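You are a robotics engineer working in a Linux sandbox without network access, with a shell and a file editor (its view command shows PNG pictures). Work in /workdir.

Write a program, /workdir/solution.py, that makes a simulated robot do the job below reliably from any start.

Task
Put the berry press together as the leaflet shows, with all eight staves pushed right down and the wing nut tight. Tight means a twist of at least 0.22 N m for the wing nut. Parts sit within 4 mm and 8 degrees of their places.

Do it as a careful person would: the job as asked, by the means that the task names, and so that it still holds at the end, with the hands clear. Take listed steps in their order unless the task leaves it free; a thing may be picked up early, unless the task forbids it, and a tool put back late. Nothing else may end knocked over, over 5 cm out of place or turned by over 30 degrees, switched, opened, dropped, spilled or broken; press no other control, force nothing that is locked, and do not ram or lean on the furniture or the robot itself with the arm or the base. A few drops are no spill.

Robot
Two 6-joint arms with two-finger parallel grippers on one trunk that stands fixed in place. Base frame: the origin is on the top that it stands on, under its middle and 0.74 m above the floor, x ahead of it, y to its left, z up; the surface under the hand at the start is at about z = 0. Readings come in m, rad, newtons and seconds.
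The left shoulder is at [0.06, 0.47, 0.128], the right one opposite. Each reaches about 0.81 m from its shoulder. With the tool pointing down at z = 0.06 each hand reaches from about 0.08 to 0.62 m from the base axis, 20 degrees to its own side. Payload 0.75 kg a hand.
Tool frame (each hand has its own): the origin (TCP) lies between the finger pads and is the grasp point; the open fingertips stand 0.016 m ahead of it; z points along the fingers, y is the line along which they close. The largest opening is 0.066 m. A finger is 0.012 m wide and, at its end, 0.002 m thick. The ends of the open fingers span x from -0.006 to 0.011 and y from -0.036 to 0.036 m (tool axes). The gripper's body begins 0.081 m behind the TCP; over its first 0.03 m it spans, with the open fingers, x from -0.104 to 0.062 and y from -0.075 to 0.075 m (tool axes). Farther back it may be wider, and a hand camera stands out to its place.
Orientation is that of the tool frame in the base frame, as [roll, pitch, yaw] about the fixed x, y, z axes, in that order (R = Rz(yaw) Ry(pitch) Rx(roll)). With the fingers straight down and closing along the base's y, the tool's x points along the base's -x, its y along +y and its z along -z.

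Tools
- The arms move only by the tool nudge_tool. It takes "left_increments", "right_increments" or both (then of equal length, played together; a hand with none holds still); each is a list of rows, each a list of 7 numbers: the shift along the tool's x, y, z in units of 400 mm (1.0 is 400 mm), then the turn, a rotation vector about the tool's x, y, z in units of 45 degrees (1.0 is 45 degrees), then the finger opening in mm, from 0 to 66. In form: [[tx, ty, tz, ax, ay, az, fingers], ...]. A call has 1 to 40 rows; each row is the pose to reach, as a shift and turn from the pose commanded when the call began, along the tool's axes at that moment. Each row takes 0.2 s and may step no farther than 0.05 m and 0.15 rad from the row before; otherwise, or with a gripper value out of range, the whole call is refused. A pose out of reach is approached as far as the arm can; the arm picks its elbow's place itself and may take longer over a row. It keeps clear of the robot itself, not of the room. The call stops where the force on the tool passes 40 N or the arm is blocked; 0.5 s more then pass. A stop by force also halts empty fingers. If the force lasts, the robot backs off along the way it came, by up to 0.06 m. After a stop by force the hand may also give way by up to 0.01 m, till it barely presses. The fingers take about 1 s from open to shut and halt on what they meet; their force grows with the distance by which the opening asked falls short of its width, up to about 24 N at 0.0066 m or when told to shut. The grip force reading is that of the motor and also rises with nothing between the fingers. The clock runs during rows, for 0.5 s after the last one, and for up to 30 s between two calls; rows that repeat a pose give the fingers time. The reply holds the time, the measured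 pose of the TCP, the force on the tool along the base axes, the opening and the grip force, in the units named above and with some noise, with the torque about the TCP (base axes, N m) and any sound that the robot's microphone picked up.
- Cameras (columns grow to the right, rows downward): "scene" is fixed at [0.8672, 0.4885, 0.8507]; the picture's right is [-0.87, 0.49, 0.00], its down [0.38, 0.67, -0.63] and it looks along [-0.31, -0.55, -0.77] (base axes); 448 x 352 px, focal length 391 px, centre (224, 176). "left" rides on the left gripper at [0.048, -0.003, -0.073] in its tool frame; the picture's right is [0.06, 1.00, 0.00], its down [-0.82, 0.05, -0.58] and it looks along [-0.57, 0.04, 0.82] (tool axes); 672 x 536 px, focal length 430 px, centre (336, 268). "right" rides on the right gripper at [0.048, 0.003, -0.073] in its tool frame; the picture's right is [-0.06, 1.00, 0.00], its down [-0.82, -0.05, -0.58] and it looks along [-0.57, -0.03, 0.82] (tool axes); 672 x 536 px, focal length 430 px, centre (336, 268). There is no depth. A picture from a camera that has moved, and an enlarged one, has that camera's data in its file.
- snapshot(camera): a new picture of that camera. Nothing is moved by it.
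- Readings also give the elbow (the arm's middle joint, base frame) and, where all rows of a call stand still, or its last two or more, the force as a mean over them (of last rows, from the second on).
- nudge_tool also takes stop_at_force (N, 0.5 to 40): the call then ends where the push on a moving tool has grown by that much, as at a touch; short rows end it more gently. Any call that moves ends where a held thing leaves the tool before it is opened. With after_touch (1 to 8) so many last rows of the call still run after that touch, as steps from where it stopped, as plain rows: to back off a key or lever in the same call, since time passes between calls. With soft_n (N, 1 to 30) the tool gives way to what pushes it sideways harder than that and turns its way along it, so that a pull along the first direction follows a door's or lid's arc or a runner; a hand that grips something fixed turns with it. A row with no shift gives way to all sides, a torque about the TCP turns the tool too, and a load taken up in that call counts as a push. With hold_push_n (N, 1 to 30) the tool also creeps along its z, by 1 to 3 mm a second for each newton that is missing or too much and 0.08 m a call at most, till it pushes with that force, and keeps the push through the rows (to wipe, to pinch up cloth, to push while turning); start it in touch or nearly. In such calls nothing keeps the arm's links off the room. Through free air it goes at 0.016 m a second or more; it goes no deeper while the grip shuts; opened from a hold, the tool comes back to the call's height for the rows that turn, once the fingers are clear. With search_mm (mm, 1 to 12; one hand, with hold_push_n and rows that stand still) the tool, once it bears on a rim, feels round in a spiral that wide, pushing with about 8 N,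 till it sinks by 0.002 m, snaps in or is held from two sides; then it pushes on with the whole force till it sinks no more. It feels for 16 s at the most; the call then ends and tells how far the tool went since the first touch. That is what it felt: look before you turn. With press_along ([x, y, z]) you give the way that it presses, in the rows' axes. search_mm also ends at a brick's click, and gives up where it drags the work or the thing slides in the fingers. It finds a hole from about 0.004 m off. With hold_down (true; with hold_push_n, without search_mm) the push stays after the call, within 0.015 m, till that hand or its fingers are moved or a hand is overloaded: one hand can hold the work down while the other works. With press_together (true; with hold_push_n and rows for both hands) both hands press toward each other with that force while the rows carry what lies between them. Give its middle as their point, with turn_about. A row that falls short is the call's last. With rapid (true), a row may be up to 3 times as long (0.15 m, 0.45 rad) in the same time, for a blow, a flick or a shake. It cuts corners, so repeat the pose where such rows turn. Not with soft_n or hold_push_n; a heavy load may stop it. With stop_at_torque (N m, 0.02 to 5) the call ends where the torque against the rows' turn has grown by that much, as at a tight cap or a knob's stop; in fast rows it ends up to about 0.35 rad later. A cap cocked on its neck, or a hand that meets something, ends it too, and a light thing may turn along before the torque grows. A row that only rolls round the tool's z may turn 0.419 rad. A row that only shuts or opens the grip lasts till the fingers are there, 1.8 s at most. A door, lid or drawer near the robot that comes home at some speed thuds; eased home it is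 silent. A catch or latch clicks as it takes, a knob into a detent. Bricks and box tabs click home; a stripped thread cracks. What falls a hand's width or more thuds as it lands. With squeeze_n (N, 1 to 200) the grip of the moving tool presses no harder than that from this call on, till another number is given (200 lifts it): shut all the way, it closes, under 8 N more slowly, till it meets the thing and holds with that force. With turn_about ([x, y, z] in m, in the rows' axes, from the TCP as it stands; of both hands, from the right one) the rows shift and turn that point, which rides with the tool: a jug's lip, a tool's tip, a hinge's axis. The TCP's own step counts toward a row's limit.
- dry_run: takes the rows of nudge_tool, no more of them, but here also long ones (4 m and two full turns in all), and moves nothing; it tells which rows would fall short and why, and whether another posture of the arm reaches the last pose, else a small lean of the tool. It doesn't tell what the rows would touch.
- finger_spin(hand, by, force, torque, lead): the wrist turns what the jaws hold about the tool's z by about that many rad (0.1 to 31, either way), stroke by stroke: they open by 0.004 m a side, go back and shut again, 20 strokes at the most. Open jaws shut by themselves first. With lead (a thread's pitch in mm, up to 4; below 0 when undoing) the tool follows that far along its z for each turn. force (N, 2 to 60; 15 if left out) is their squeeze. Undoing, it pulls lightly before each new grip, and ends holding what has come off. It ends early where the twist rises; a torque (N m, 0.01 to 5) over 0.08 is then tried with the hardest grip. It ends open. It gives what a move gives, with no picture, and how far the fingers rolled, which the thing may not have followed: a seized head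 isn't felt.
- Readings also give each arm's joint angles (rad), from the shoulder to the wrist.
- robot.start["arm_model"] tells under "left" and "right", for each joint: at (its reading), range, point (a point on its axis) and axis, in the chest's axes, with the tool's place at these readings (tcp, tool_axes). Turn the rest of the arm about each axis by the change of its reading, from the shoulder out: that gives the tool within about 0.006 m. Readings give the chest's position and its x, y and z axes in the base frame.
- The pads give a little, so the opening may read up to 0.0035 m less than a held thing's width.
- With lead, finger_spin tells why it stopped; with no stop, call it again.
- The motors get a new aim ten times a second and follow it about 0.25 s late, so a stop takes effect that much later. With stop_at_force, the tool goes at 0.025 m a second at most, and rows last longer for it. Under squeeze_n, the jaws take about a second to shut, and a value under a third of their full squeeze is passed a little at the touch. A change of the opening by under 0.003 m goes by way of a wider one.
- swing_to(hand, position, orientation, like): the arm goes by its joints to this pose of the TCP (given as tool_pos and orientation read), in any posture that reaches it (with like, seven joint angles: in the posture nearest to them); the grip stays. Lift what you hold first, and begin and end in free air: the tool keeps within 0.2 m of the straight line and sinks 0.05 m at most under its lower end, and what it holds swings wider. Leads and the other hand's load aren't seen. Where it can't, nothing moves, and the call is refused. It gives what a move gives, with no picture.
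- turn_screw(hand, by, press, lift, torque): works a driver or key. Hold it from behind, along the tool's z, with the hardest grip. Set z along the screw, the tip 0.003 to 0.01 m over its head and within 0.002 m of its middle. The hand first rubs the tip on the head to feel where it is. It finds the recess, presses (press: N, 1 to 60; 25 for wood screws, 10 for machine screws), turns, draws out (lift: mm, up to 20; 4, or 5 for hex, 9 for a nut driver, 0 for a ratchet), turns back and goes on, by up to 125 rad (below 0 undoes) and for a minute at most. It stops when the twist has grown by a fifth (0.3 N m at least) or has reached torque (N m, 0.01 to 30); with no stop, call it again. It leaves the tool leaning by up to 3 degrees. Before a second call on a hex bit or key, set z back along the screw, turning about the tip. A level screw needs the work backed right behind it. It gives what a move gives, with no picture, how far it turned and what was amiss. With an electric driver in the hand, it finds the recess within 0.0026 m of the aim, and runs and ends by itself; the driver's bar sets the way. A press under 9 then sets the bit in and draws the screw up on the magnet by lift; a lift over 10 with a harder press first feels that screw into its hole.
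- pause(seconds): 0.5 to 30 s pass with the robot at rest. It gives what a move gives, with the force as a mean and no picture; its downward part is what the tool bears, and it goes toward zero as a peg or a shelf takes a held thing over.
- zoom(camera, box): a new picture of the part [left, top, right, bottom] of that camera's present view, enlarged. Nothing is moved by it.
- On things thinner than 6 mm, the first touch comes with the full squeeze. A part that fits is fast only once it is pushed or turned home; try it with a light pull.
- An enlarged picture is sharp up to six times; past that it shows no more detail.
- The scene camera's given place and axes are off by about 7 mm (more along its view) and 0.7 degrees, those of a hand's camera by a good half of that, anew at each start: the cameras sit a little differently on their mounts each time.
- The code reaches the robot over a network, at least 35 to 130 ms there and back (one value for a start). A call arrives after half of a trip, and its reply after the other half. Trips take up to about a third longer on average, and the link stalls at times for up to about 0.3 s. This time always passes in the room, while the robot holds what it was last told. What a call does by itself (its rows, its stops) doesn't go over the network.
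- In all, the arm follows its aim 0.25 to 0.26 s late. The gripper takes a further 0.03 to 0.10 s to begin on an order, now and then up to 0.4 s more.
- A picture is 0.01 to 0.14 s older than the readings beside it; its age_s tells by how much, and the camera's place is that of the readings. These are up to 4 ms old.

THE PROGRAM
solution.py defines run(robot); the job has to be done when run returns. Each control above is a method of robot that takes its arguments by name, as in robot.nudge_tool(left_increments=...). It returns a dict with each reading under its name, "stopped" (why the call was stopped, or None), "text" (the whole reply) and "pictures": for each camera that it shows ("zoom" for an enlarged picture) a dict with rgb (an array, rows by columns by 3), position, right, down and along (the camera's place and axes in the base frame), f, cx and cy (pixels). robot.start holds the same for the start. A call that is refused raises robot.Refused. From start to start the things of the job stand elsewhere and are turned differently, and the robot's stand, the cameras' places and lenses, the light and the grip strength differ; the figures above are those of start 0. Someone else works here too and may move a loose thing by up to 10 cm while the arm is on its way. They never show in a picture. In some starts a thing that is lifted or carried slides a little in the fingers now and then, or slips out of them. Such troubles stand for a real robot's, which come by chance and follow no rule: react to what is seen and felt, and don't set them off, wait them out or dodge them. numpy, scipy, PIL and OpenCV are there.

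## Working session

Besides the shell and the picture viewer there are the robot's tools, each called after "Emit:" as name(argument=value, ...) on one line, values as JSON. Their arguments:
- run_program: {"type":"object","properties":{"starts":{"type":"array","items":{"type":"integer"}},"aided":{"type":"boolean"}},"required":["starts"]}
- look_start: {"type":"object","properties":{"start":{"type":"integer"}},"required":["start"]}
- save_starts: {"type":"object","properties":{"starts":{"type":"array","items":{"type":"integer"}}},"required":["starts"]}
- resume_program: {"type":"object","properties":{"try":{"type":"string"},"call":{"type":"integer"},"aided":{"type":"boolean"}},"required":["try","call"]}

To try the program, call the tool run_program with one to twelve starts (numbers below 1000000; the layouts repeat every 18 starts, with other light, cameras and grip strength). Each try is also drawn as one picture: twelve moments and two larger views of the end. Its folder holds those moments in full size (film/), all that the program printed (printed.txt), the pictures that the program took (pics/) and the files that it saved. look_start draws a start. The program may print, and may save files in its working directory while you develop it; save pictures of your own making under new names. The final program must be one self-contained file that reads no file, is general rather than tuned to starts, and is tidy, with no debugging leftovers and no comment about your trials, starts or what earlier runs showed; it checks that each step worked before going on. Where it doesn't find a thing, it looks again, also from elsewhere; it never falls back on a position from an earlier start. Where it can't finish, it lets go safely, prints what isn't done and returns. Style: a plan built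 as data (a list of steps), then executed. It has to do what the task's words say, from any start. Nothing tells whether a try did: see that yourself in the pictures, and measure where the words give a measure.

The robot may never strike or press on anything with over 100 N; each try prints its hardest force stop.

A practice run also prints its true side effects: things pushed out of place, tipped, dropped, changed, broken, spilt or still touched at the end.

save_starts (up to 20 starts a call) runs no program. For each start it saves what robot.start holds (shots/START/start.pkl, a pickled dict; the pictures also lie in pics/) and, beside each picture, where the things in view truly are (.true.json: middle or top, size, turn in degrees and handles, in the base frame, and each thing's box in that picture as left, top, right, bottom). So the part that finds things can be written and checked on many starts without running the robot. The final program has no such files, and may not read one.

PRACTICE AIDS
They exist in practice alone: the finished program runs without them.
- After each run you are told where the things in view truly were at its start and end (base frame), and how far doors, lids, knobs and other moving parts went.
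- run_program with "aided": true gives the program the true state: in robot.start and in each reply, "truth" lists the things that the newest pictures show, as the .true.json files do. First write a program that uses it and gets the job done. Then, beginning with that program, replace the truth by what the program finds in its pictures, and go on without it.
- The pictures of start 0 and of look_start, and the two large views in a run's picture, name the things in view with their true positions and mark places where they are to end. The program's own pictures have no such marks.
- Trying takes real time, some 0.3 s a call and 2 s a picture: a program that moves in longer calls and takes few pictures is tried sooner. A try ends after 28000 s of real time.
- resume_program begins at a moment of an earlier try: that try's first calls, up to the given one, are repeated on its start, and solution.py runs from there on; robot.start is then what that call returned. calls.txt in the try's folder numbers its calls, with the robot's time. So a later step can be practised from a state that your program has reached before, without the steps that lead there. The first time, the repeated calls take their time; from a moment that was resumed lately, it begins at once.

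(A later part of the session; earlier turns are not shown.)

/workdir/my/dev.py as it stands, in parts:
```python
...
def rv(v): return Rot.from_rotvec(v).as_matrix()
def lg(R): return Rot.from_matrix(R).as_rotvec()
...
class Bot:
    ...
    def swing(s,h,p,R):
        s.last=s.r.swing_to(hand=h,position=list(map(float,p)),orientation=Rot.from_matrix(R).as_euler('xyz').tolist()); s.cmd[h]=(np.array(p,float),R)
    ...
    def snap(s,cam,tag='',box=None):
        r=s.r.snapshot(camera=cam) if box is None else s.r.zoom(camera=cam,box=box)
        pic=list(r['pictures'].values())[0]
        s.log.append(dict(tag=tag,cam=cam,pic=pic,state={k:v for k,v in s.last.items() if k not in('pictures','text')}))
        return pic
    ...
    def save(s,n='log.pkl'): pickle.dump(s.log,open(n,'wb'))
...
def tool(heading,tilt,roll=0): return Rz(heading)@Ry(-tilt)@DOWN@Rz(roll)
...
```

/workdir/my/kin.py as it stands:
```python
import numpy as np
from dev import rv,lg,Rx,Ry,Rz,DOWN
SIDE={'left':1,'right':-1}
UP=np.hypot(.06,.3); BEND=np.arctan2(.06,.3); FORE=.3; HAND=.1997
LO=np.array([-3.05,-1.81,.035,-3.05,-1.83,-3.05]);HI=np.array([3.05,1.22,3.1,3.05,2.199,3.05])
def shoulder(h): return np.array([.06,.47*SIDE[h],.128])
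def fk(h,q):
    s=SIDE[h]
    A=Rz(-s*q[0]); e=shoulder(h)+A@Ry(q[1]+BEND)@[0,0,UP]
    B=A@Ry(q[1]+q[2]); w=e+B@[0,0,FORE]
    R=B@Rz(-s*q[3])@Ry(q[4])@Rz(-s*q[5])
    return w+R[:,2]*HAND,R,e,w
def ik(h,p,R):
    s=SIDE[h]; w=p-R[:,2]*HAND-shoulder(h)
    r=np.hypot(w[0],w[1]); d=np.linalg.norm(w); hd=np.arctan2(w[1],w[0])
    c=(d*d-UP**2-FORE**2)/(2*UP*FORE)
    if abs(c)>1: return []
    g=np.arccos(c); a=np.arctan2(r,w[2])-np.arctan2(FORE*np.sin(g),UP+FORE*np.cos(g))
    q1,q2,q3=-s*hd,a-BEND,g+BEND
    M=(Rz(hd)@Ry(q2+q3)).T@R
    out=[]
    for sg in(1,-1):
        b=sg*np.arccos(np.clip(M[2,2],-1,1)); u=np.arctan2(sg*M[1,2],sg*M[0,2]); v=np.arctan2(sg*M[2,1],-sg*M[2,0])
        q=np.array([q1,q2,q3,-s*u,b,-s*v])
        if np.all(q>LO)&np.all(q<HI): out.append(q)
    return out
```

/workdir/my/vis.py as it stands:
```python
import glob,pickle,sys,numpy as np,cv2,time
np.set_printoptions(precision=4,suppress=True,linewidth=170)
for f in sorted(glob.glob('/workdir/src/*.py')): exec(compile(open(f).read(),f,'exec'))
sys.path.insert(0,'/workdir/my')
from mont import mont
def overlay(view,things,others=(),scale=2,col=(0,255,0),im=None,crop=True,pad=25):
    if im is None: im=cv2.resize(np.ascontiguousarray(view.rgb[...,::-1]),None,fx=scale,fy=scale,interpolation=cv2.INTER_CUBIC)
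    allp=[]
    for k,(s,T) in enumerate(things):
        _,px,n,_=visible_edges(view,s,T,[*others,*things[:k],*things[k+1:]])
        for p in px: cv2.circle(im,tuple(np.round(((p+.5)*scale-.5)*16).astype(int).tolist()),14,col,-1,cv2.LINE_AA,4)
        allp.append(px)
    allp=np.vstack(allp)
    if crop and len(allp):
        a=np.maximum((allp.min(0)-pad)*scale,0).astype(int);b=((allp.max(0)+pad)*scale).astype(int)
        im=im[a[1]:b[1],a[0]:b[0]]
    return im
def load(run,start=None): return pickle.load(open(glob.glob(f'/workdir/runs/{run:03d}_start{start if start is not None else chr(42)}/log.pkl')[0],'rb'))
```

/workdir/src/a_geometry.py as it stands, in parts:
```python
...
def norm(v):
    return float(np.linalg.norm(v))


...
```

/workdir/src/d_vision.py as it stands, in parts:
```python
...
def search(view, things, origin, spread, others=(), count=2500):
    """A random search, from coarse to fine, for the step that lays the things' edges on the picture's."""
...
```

```bash
cd /workdir; cat my/cad.py; cat my/t6.py; cat my/dev.py; cat my/mont.py
```

```text
from vis import *
def cage(p):
    s=Shape('cage',2.5*MM)
    o,i,si,so,sw,H,t1,t0=[p[k]*MM for k in 'o i si so sw H t1 t0'.split()]
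    k8=np.tan(np.pi/8)
    for lo,hi in((0,t0),(H-t1,H)):
        for k in range(8):
            T=turn(EZ,k*np.pi/4)
            s.solid([[i,-i*k8],[o,-o*k8],[o,o*k8],[i,i*k8]],lo,hi,T)
            s.loop(rectangle(si,so,-sw/2,sw/2),hi,1,True,T=T)
        for z,up in((lo,-1),(hi,1)):
            s.loop(octagon(o),z,up); s.loop(octagon(i),z,up,True)
    for k in range(4):
        T=turn(EZ,k*np.pi/2+p['ch']*np.pi/8)
        s.prism(rectangle(p['p0']*MM,p['p1']*MM,-p['pw']*MM/2,p['pw']*MM/2),t0,H-t1,T,rims=(False,False))
    for k in range(2):
        s.prism(rectangle(o,p['hl']*MM,-p['hw']*MM/2,p['hw']*MM/2),p['h0']*MM,p['h1']*MM,turn(EZ,k*np.pi))
    return s.done()
def pan(p):
    s=Shape('pan',3*MM); g=lambda k:p[k]*MM
    R,r,top,fl,bot=g('R'),g('r'),g('top'),g('fl'),g('bot')
    s.solid(circle(R,48),bot,fl)
    for k in range(24):
        T=turn(EZ,-np.pi/2+k*np.pi/12); t=np.tan(np.pi/24)
        if k: s.solid([[r,-r*t],[R-.0006,-R*t],[R-.0006,R*t],[r,r*t]],fl,top,T)
    ring=circle(1,144,-np.pi/2)[5:-4]
    for a,b in zip(ring,ring[1:]):
        n=np.r_[a+b,0]
        s.edge([*a*R,top],[*b*R,top],EZ,n); s.edge([*a*r,top],[*b*r,top],EZ,-n)
        s.edge([*a*r,fl],[*b*r,fl],EZ,-n,HOLLOW); s.edge([*a*R,bot],[*b*R,bot],-EZ,n)
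    for sg in(-1,1):
        x=sorted([sg*g('si'),sg*g('so')])
        s.prism(rectangle(x[0],x[1],-g('sl'),-R),g('sb'),g('st'))
    s.prism(rectangle(-g('si'),g('si'),-g('sl'),-R),g('sb'),fl,uprights=False)
    s.cylinder(g('sr'),fl,g('H'))
    for k in range(4):
        T=turn(EZ,np.pi/4+k*np.pi/2)
        s.prism(rectangle(g('l0'),g('l1'),-g('lw')/2,g('lw')/2),fl,g('lt'),T)
    return s.done()
def stave(p):
    s=Shape('stave'); t,w,l,c=[p[k]*MM/2 for k in 'twlc']; c*=2
    s.solid(centred(2*t,2*w),-l+c,l-c); s.solid(centred(2*(t-c),2*(w-c)),-l,l)
    big,small=centred(2*t,2*w),centred(2*(t-c),2*(w-c))
    sides=[-EY,EX,EY,-EX]
    for k in range(4):
        s.edge([*big[k],-l+c],[*big[k],l-c],sides[k-1],sides[k])
        for up in(-1,1):
            s.edge([*big[k],up*(l-c)],[*big[(k+1)%4],up*(l-c)],sides[k],sides[k]+up*EZ,OUTLINE)
            s.edge([*small[k],up*l],[*small[(k+1)%4],up*l],up*EZ,sides[k]+up*EZ)
    return s.done()
def block(p):
    s=Shape('block'); s.prism(centred(p['l']*MM,p['w']*MM),-p['h']*MM/2,p['h']*MM/2); s.bore(p['b']*MM,-p['h']*MM/2,p['h']*MM/2); return s.done()
def ring(p):
    s=Shape('ring'); h=p['h']*MM/2; s.cylinder(p['r']*MM,-h,h); s.bore(p['b']*MM,-h,h); return s.done()
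def plate(p):
    s=Shape('plate'); h=p['h']*MM/2; d=-h+p['d']*MM; s.cylinder(p['r']*MM,-h,d); s.cylinder(p['hr']*MM,d,h,rims=(False,True)); s.bore(p['b']*MM,-h,h); s.loop(circle(p['hr']*MM,40),d,1,kind=HOLLOW); return s.done()
def nut(p):
    s=Shape('nut',1.5*MM); g=lambda k:p[k]*MM; s.cylinder(g('r'),0,g('h')); s.bore(g('b'),0,g('h'))
    w=np.array([[g('x0'),g('z0')],[g('x1'),g('z1')],[g('x2'),g('z2')],[g('x3'),g('z3')],[g('x4'),g('z4')]])
    for k in range(2): s.prism(w,-g('t')/2,g('t')/2,turn(EZ,k*np.pi)@turn(EX,np.pi/2))
    return s.done()
def refine(make,p,free,obs,iters=5,reach=3):
    # obs: list of [view,T]; each pose is free
    for it in range(iters):
        s=make(p); rowsP=[];rowsT=[];rhs=[];ws=[]
        alts=[]
        for k in free:
            for e in (0.02,-0.02):
                q=dict(p);q[k]+=e; a=make(q)
                if len(a.points)==len(s.points): alts.append((a.points-s.points)/e); break
            else: alts.append(s.points*0)
        n=len(free); N=n+6*len(obs); Hh=np.zeros((N,N)); b=np.zeros(N); sc=[]
        for j,o in enumerate(obs):
            v,T=o[:2]
            pts,px,nn,rates=visible_edges(v,s,T)
            loc=apply(inv(T),pts); idx=np.argmin(((loc[:,None]-s.points[None])**2).sum(2),1)
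            gaps,st=v.edges_across(px,nn,reach)
            J=np.zeros((len(px),N)); nr=np.einsum('ni,nij->nj',nn,rates)
            for a,d in enumerate(alts): J[:,a]=((d[idx]@T[:3,:3].T)*nr).sum(1)
            J[:,n+6*j:n+6*j+6]=np.einsum('ni,nia->na',nn,step_rates(pts,rates,T[:3,3]))
            w=st/(1+(gaps/(0.5*reach))**2)**2
            Hh+=J.T@(J*w[:,None]); b+=J.T@(w*gaps); sc.append(np.mean(st*np.exp(-.5*(gaps/1.2)**2)))
            Hh[n+6*j:n+6*j+6,n+6*j:n+6*j+6]+=np.diag([1e5]*3+[1e4 if len(o)<3 else 1e7]*3)
        Hh[:n,:n]+=np.eye(n)*1
        x=np.linalg.solve(Hh,b)
        for a,k in enumerate(free): p[k]+=x[a]
        for j,o in enumerate(obs): o[1]=nudged(o[1],x[n+6*j:n+6*j+6])
    print({k:round(float(v),2) for k,v in p.items()},np.round(sc,2))
    return p
def tru(l,name,k=0):
    t=[t for t in l['state']['truth'] if t['name']==name][k]
    return pose(t['centre'],rot(EZ*t['yaw']*DEG))
def campose_fit(v,things,big=1):
    T0=things[0][1]; sp=spread_about(spread_of(np.ones(3)*4*MM*big,np.ones(3)*3*DEG*big),v.eye,T0[:3,3])
    return fit(v,things,T0[:3,3],sp)
from cad import *
def fingers(p,g):
    s=Shape('fingers',1*MM)
    def corner(xs,ys,d,sg):
        x=(p['xa']+p['sa']*d/100) if xs else (p['xb']-p['sb']*d/100)
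        y=g/2+p['g0']/2+((p['t']+p['yo']*d/100) if ys else p['yi']*d/100)
        return np.array([x,sg*y,16-d])*MM
    for sg in(-1,1):
        D=40
        s.edge(corner(1,1,0,sg),corner(1,1,D,sg),EX,EX)
        s.edge(corner(1,0,0,sg),corner(1,0,D,sg),EX,EX) if 0 else None
        s.edge(corner(0,0,0,sg),corner(0,0,D,sg),EX,EX)
        s.edge(corner(1,0,0,sg),corner(0,0,0,sg),EX,EX)
    s.corners=[np.zeros((1,3))]
    return s.done()
p=dict(xa=6.5,xb=-5.5,sa=20,sb=36,t=1.5,yo=41,yi=8.7,g0=0)
obs=[]
for i in range(18):
    d=pickle.load(open(f'../shots/{i}/start.pkl','rb'))
    for h in('left','right'):
        Y=pose(d[h+'_tool_pos'],Rotation.from_euler('xyz',d[h+'_orientation']).as_matrix())
        v=View(d['pictures'][h]); v.camera=inv(Y)@v.camera
        f=fit(v,[(fingers(p,66),np.eye(4))],v.eye,spread_of(np.ones(3)*4*MM,np.ones(3)*.4*DEG))
        print('%.2f'%f.score,end=' ')
        obs.append([v,f.motion,1])
p=refine(lambda p:fingers(p,66),p,'xb sa sb t yo'.split(),obs,8,reach=4)
E=np.array([step_between(v.camera,inv(T)@v.camera) for v,T,_ in obs]); sc=np.r_[1000,1000,1000,57.3,57.3,57.3]
print(E.mean(0)*sc,E.std(0)*sc)
print(np.mean([o[0].camera for o in obs[::2]],0),np.mean([o[0].camera for o in obs[1::2]],0))
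ims=[overlay(obs[k][0],[(fingers(p,66),obs[k][1])],scale=1,crop=False) for k in (0,1,9)]
for l in load(7,12):
    if l['tag']=='fingers':
        d=l['state'];h='left';Y=pose(d[h+'_tool_pos'],Rotation.from_euler('xyz',d[h+'_orientation']).as_matrix())
        v=View(l['pic']); v.camera=inv(Y)@v.camera; g=d['left_gripper_width']*1000
        f=fit(v,[(fingers(p,g),np.eye(4))],v.eye,spread_of(np.ones(3)*4*MM,np.ones(3)*.4*DEG)); print(g,f.score,f.step*sc)
        if g<60: ims.append(overlay(v,[(fingers(p,g),f.motion)],scale=1,crop=False))
mont([i[100:420] for i in ims],'a.png',3)
import numpy as np, pickle, time
from scipy.spatial.transform import Rotation as Rot
np.set_printoptions(precision=4,suppress=True,linewidth=170)
def rv(v): return Rot.from_rotvec(v).as_matrix()
def lg(R): return Rot.from_matrix(R).as_rotvec()
def Rz(a): return rv([0,0,a])
def Ry(a): return rv([0,a,0])
def Rx(a): return rv([a,0,0])
DOWN=np.diag([-1.,1,-1])
D=np.radians
class Bot:
    def __init__(s,robot):
        s.r=robot; s.last=robot.start; s.cmd={h:s.read(h) for h in('left','right')}; s.g={'left':66,'right':66}; s.log=[]
    def read(s,h):
        return np.array(s.last[h+'_tool_pos']),Rot.from_euler('xyz',s.last[h+'_orientation']).as_matrix()
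    def swing(s,h,p,R):
        s.last=s.r.swing_to(hand=h,position=list(map(float,p)),orientation=Rot.from_matrix(R).as_euler('xyz').tolist()); s.cmd[h]=(np.array(p,float),R)
    def move(s,h,p,R=None,g=None,step=0.04,hold=0,**k):
        p0,R0=s.cmd[h]; p=np.array(p,float)
        if R is None:R=R0
        if g is not None:s.g[h]=g
        import kin
        if not kin.ik(h,p,R): print('UNREACHABLE',p); return None
        d=R0.T@(p-p0); w=lg(R0.T@R)
        n=int(max(1,np.ceil(np.linalg.norm(d)/step),np.ceil(np.linalg.norm(w)/0.14)))
        rows=[[*(d*i/n/0.4).tolist(),*(w*i/n/(np.pi/4)).tolist(),s.g[h]] for i in list(range(1,n+1))+[n]*hold]
        s.last=s.r.nudge_tool(**{h+'_increments':rows},**k); s.cmd[h]=(p,R)
        return s.last
    def err(s,h,p=None,R=None):
        if p is None:p,R=s.cmd[h]
        q,Q=s.read(h); return (q-p)*1000,np.degrees(lg(Q@R.T))
    def snap(s,cam,tag='',box=None):
        r=s.r.snapshot(camera=cam) if box is None else s.r.zoom(camera=cam,box=box)
        pic=list(r['pictures'].values())[0]
        s.log.append(dict(tag=tag,cam=cam,pic=pic,state={k:v for k,v in s.last.items() if k not in('pictures','text')}))
        return pic
    def zoom_at(s,p,size,tag=''):
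        c=s.r.start['pictures']['scene']; d=np.array(p)-c['position']; z=d@c['along']
        u=c['cx']+c['f']*(d@c['right'])/z; v=c['cy']+c['f']*(d@c['down'])/z; r=c['f']*size/z/2
        return s.snap('scene',tag,[int(max(0,u-r*1.27)),int(max(0,v-r)),int(min(448,u+r*1.27)),int(min(352,v+r))])
    def save(s,n='log.pkl'): pickle.dump(s.log,open(n,'wb'))
    def look_at(s,h,p,yaw,pitch,dist,off=0.3,tag=''):
        # camera ray at angle off from tool z passes through p
        R=Rz(yaw)@Ry(pitch)@DOWN
        cam=np.array([0.048,0,-0.073]); ray=np.array([-np.sin(off),0,np.cos(off)])
        t=np.array(p)-R@(cam+ray*dist)
        if s.move(h,t,R,hold=2) is None: return
        print(tag,t,*s.err(h),s.last['stopped'],s.last[h+'_joint angles'])
        return s.snap(h,tag)

def tool(heading,tilt,roll=0): return Rz(heading)@Ry(-tilt)@DOWN@Rz(roll)
def truth(r):
    T={}
    for t in r['truth']: T.setdefault(t['name'],[]).append(t)
    return T
import cv2,sys,numpy as np
def mont(files,out,cols=3,w=None):
    ims=[cv2.imread(f) if isinstance(f,str) else f for f in files]
    if w: ims=[cv2.resize(i,(w,int(round(i.shape[0]*w/i.shape[1]))),interpolation=cv2.INTER_AREA if w<i.shape[1] else cv2.INTER_CUBIC) for i in ims]
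    H=max(i.shape[0] for i in ims);W=max(i.shape[1] for i in ims)
    rows=(len(ims)+cols-1)//cols
    M=np.zeros((rows*H,cols*W,3),np.uint8)
    for k,i in enumerate(ims):
        M[k//cols*H:k//cols*H+i.shape[0],k%cols*W:k%cols*W+i.shape[1]]=i
    cv2.imwrite(out,M)
if __name__=='__main__':
    mont(sys.argv[4:],sys.argv[1],int(sys.argv[2]),int(sys.argv[3]) or None)
```

```bash
cd /workdir; cat my/t3.py; cat my/t7.py; cat solution.py; ls runs/008_start12; cat shots/0/pics/*scene*.true.json | head -c 3500; ls shots/0/pics
```

```text
from vis import *
import kin
out=pickle.load(open('cal.pkl','rb'))
def axes(h,q):
    s=kin.SIDE[h]; p,R,e,w=kin.fk(h,q); A=kin.Rz(-s*q[0]); B=A@kin.Ry(q[1]+q[2]); C=B@kin.Rz(-s*q[3])
    return [EZ,A[:,1],A[:,1],B[:,2],C[:,1],R[:,2]],[kin.shoulder(h),kin.shoulder(h),e,w,w,w],p,R,e,w
def feats(h,d,names):
    ax,pt,p,R,e,w=axes(h,d['q']); F=[]
    tw=lambda a,o:np.r_[np.cross(a,p-o),a]
    for n in names:
        if n=='joint': F+=[tw(a,o)*2*DEG for a,o in zip(ax,pt)]
        if n=='toolp': F+=[np.r_[R[:,k],0,0,0]*5*MM for k in range(3)]
        if n=='toolr': F+=[np.r_[0,0,0,R[:,k]]*3*DEG for k in range(3)]
        if n=='basep': F+=[np.r_[np.eye(3)[k],0,0,0]*4*MM for k in range(3)]
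        if n=='baser': F+=[tw(np.eye(3)[k],pt[0])*1*DEG for k in range(3)]
        if n=='worldr': F+=[np.r_[0,0,0,np.eye(3)[k]]*3*DEG for k in range(3)]
        if n=='jointr': F+=[np.r_[0,0,0,a]*3*DEG for a in ax]
        if n=='sag':
            for a,o in list(zip(ax,pt))[1:5]:
                c=w+R[:,2]*.08; tau=np.cross(c-o,-EZ)@a
                F.append(tw(a,o)*tau/0.3*DEG)
    return np.array(F).T
W=np.r_[np.ones(3)/(.4*MM),np.ones(3)/(.12*DEG)]
for names in (['joint','toolp','toolr'],['joint','toolp','toolr','basep','baser'],['joint','toolp','toolr','basep','baser','sag'],['toolp','toolr','basep','worldr'],['toolp','toolr','basep','jointr'],['joint','toolp','toolr','basep','baser','sag','jointr','worldr']):
    print(names)
    for (st,h),D in out.items():
        A=np.vstack([feats(h,d,names)*W[:,None] for d in D]); b=np.concatenate([step_between(d['Y'],d['cam']@inv(d['camread'])@d['Y'])*W for d in D])
        x=np.linalg.solve(A.T@A+np.eye(A.shape[1]),A.T@b); r=((b-A@x).reshape(-1,6)/W)
        print(' ',st,h[0],'rms mm %.2f deg %.2f'%(np.sqrt((r[:,:3]**2).mean())*1000,np.sqrt((r[:,3:]**2).mean())/DEG),x.round(1) if len(names) in(3,6) else '')
from vis import *
import kin
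for i in range(6):
    d=pickle.load(open(f'../shots/{i}/start.pkl','rb')); o=[]
    for h in('left','right'):
        Y=pose(d[h+'_tool_pos'],Rotation.from_euler('xyz',d[h+'_orientation']).as_matrix()); m=d['arm_model'][h]
        p,R,_,_=kin.fk(h,np.delete(m['at'],2))
        o+=[((inv(Y)@camera_pose(d['pictures'][h]))[:3,3]*1000).round(1),((p-Y[:3,3])*1000).round(1),((p-m['tcp']-[0,0,.128])*1000).round(1)]
    print(*o)
for st in(12,15):
  for h in('left','right'):
    o=[]
    for l in load(7,st):
        if l['cam']==h:
            d=l['state'];Y=pose(d[h+'_tool_pos'],Rotation.from_euler('xyz',d[h+'_orientation']).as_matrix())
            o.append((inv(Y)@camera_pose(l['pic']))[:3,3]*1000)
    print(st,h,np.median(o,0),np.std(o,0))
import sys; sys.path.insert(0,'/workdir/my')
from dev import *
import kin
def run(robot):
    b=Bot(robot)
    c=robot.start['pictures']['scene']
    p=np.array([0.55,0.2,0.25]); v=p-c['position']; v/=np.linalg.norm(v)
    z=np.cross(v,[0,0,1.]); z/=np.linalg.norm(z); z*=np.sign(z[0])
    for k,(x,g) in enumerate([(v,66),(v,28),(np.cross(v,z),28),(-v,28),(-v,0)]):
        R=np.c_[x,np.cross(z,x),z]
        b.swing('left',p,R); b.move('left',p,R,g=g,hold=6)
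        b.zoom_at(p-z*0.05,0.17,'gripper')
    b.save()
calls.txt
film
film.png
log.pkl
pics
printed.txt
solution.py
{"time_s": 0.0, "things": [{"name": "press pan", "centre": [0.55, -0.017, 0.1], "size": [0.154, 0.177, 0.171], "yaw": 92.0, "tilt": 0, "foot_top_z": [0.014, 0.185], "box": [206, 152, 273, 220]}, {"name": "stave cage", "centre": [0.339, -0.378, 0.042], "size": [0.164, 0.119, 0.06], "yaw": -24.0, "tilt": 11, "foot_top_z": [-0.006, 0.09], "box": [214, 71, 265, 109]}, {"name": "oak stave", "centre": [0.525, 0.105, 0.02], "size": [0.011, 0.028, 0.08], "yaw": -160.0, "tilt": 90, "foot_top_z": [0.014, 0.025], "box": [256, 217, 288, 241]}, {"name": "oak stave", "centre": [0.525, 0.167, 0.02], "size": [0.011, 0.028, 0.08], "yaw": -160.0, "tilt": 90, "foot_top_z": [0.014, 0.025], "box": [269, 236, 303, 261]}, {"name": "oak stave", "centre": [0.525, 0.229, 0.02], "size": [0.011, 0.028, 0.08], "yaw": -160.0, "tilt": 90, "foot_top_z": [0.014, 0.025], "box": [284, 257, 319, 283]}, {"name": "oak stave", "centre": [0.525, 0.291, 0.02], "size": [0.011, 0.028, 0.08], "yaw": -160.0, "tilt": 90, "foot_top_z": [0.014, 0.025], "box": [300, 278, 337, 307]}, {"name": "oak stave", "centre": [0.405, 0.105, 0.02], "size": [0.011, 0.028, 0.08], "yaw": -160.0, "tilt": 90, "foot_top_z": [0.014, 0.025], "box": [296, 199, 327, 220]}, {"name": "oak stave", "centre": [0.405, 0.167, 0.02], "size": [0.011, 0.028, 0.08], "yaw": -160.0, "tilt": 90, "foot_top_z": [0.014, 0.025], "box": [310, 216, 343, 239]}, {"name": "oak stave", "centre": [0.405, 0.229, 0.02], "size": [0.011, 0.028, 0.08], "yaw": -160.0, "tilt": 90, "foot_top_z": [0.014, 0.025], "box": [326, 235, 360, 260]}, {"name": "oak stave", "centre": [0.405, 0.291, 0.02], "size": [0.011, 0.028, 0.08], "yaw": -160.0, "tilt": 90, "foot_top_z":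 [0.014, 0.025], "box": [343, 255, 378, 281]}, {"name": "drain tube", "centre": [0.318, -0.238, 0.013], "size": [0.026, 0.026, 0.05], "yaw": 88.0, "tilt": 90, "foot_top_z": [-0.005, 0.031], "box": [257, 114, 276, 126]}, {"name": "pressing plate", "centre": [0.546, -0.485, 0.026], "size": [0.078, 0.078, 0.034], "yaw": -39.0, "tilt": 14, "foot_top_z": [-0.004, 0.055], "box": [156, 88, 180, 106]}, {"name": "pressing block", "centre": [0.626, -0.312, 0.022], "size": [0.072, 0.03, 0.016], "yaw": 121.0, "tilt": 0, "foot_top_z": [0.014, 0.03], "box": [153, 128, 179, 146]}, {"name": "pressing block", "centre": [0.396, -0.002, 0.022], "size": [0.072, 0.03, 0.016], "yaw": -174.0, "tilt": 0, "foot_top_z": [0.014, 0.03], "box": [276, 168, 304, 190]}, {"name": "thrust collar", "centre": [0.694, 0.097, 0.014], "size": [0.034, 0.034, 0.01], "yaw": -91.0, "tilt": 35, "foot_top_z": [0.0, 0.028], "box": [203, 250, 217, 265]}, {"name": "wing nut", "centre": [0.646, 0.195, 0.028], "size": [0.058, 0.026, 0.028], "yaw": -179.0, "tilt": 0, "foot_top_z": [0.014, 0.042], "box": [238, 271, 261, 288]}]}000_left.json
000_left.png
000_left.true.json
000_right.json
000_right.png
000_right.true.json
000_scene.json
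000_scene.png
000_scene.true.json
```

View /workdir/start0/pics/000_scene.png

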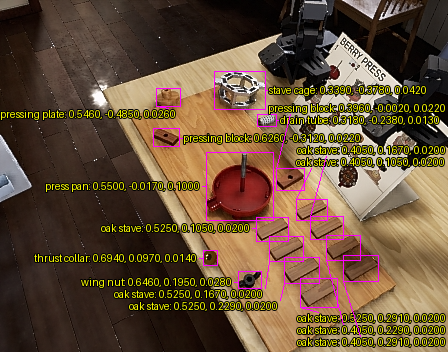

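View /workdir/my/leaf.png

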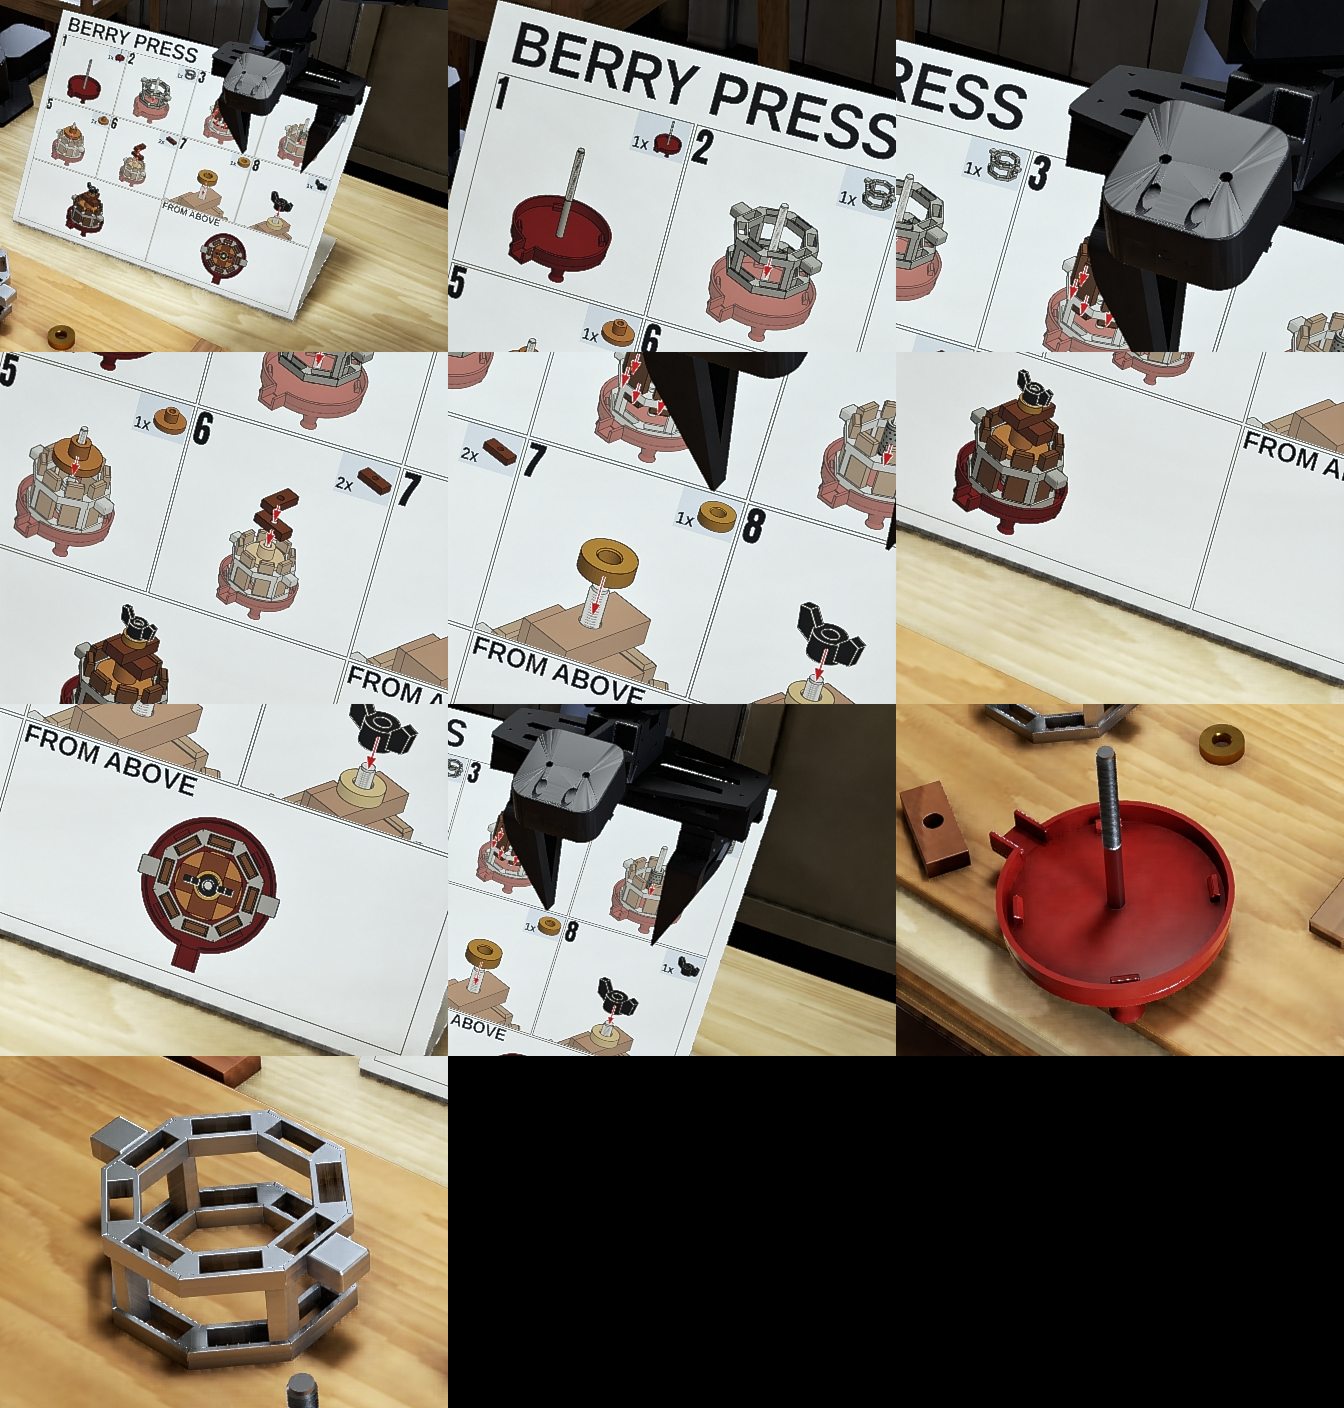

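View /workdir/my/scenes0.png

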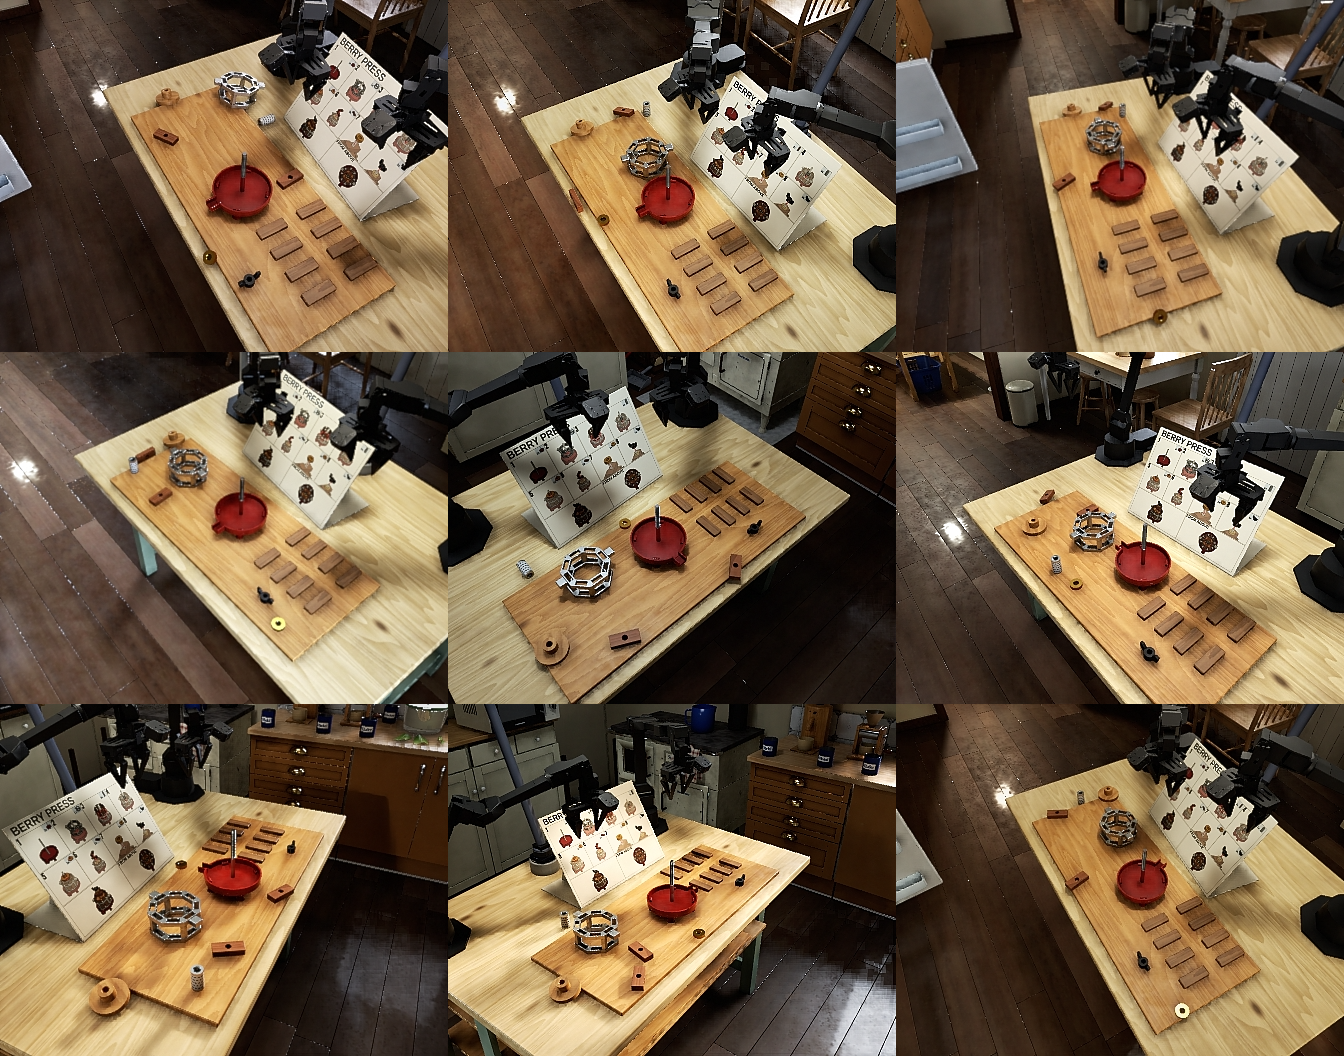

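```bash
cd /workdir; cat > solution.py <<'EOF'
import sys; sys.path.insert(0,'/workdir/my')
from dev import *
import kin, os, re
def run(robot):
    b=Bot(robot)
    st=int(re.search(r'start(\d+)',os.getcwd()).group(1))
    c=robot.start['pictures']['scene']
    P=np.array([[x,y,z] for x in np.arange(.28,.8,.02) for y in np.arange(-.58,.54,.02) for z in (0,.05)])-c['position']
    u=c['cx']+c['f']*(P@c['right'])/(P@c['along']); v=c['cy']+c['f']*(P@c['down'])/(P@c['along'])
    for j in range(4):
        for i in range(4):
            if np.any((u//112==i)&(v//88==j)): b.snap('scene',(i,j),[112*i,88*j,112*i+112,88*j+88])
    b.save()
    if st not in (2,7,12): return
    rng=np.random.default_rng(st); log=[]
    def goal(h):
        s=kin.SIDE[h]
        while 1:
            p=np.array([rng.uniform(.36,.62),s*rng.uniform(.27,.55),rng.uniform(.17,.27)])
            hd=np.arctan2(p[1]-s*.47,p[0]-.06)
            R=tool(hd+rng.uniform(-.6,.6),rng.uniform(0,.6),rng.uniform(-1.5,1.5))
            q=[q for q in kin.ik(h,p,R) if q[4]>.4 and q[2]>.75]
            if q: return q[0]
    Q={}
    for h in('left','right'):
        Q[h]=goal(h); p,R,_,_=kin.fk(h,Q[h]); b.swing(h,p,R)
    def go(G,hold,tag):
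        rows={}
        n=1
        for h in Q:
            a,c_=kin.fk(h,Q[h]),kin.fk(h,G[h]); n=max(n,int(np.linalg.norm(a[0]-c_[0])/.03)+1,int(np.linalg.norm(lg(a[1].T@c_[1]))/.1)+1)
        n=min(n,38-hold)
        for h in Q:
            p0,R0,_,_=kin.fk(h,Q[h]); rows[h+'_increments']=[]
            for k in list(range(1,n+1))+[n]*hold:
                p,R,_,_=kin.fk(h,Q[h]+(G[h]-Q[h])*k/n)
                rows[h+'_increments'].append([*(R0.T@(p-p0)/.4).tolist(),*(lg(R0.T@R)/(np.pi/4)).tolist(),66])
        t=time.time(); r=robot.nudge_tool(**rows)
        for h in Q:
            Q[h]=G[h]; log.append(dict(h=h,cmd=G[h],q=np.delete(r[h+'_joint angles'],2),p=r[h+'_tool_pos'],o=r[h+'_orientation'],tag=tag,hold=hold,f=r[h+'_contact_force'],real=time.time()-t,n=n))
        if r['stopped'] or 'short' in r['text']: print(r['text'][:300])
    for k in range(9):
        go({h:goal(h) for h in Q},k%3*2,'big')
        go(dict(Q),3,'wait')
        for size in (.02,.01,.005,.003,.002,.001):
            G={}
            for h in Q:
                p,R,_,_=kin.fk(h,Q[h]); d=rng.normal(size=3); d*=size/np.linalg.norm(d)
                G[h]=min(kin.ik(h,p+d,rv(rng.normal(size=3)*size*1.5)@R),key=lambda q:np.abs(q-Q[h]).sum())
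            go(G,k%2*2,size)
    pickle.dump(log,open('moves.pkl','wb'))
EOF
ls runs/008_start12/pics | head -20; /usr/bin/env python3 my/mont.py my/a.png 3 0 $(ls runs/008_start12/pics/*zoom*.png)
```

```text
000_left.json
000_left.png
000_right.json
000_right.png
000_scene.json
000_scene.png
004_zoom.json
004_zoom.png
007_zoom.json
007_zoom.png
011_zoom.json
011_zoom.png
015_zoom.json
015_zoom.png
019_zoom.json
019_zoom.png
```

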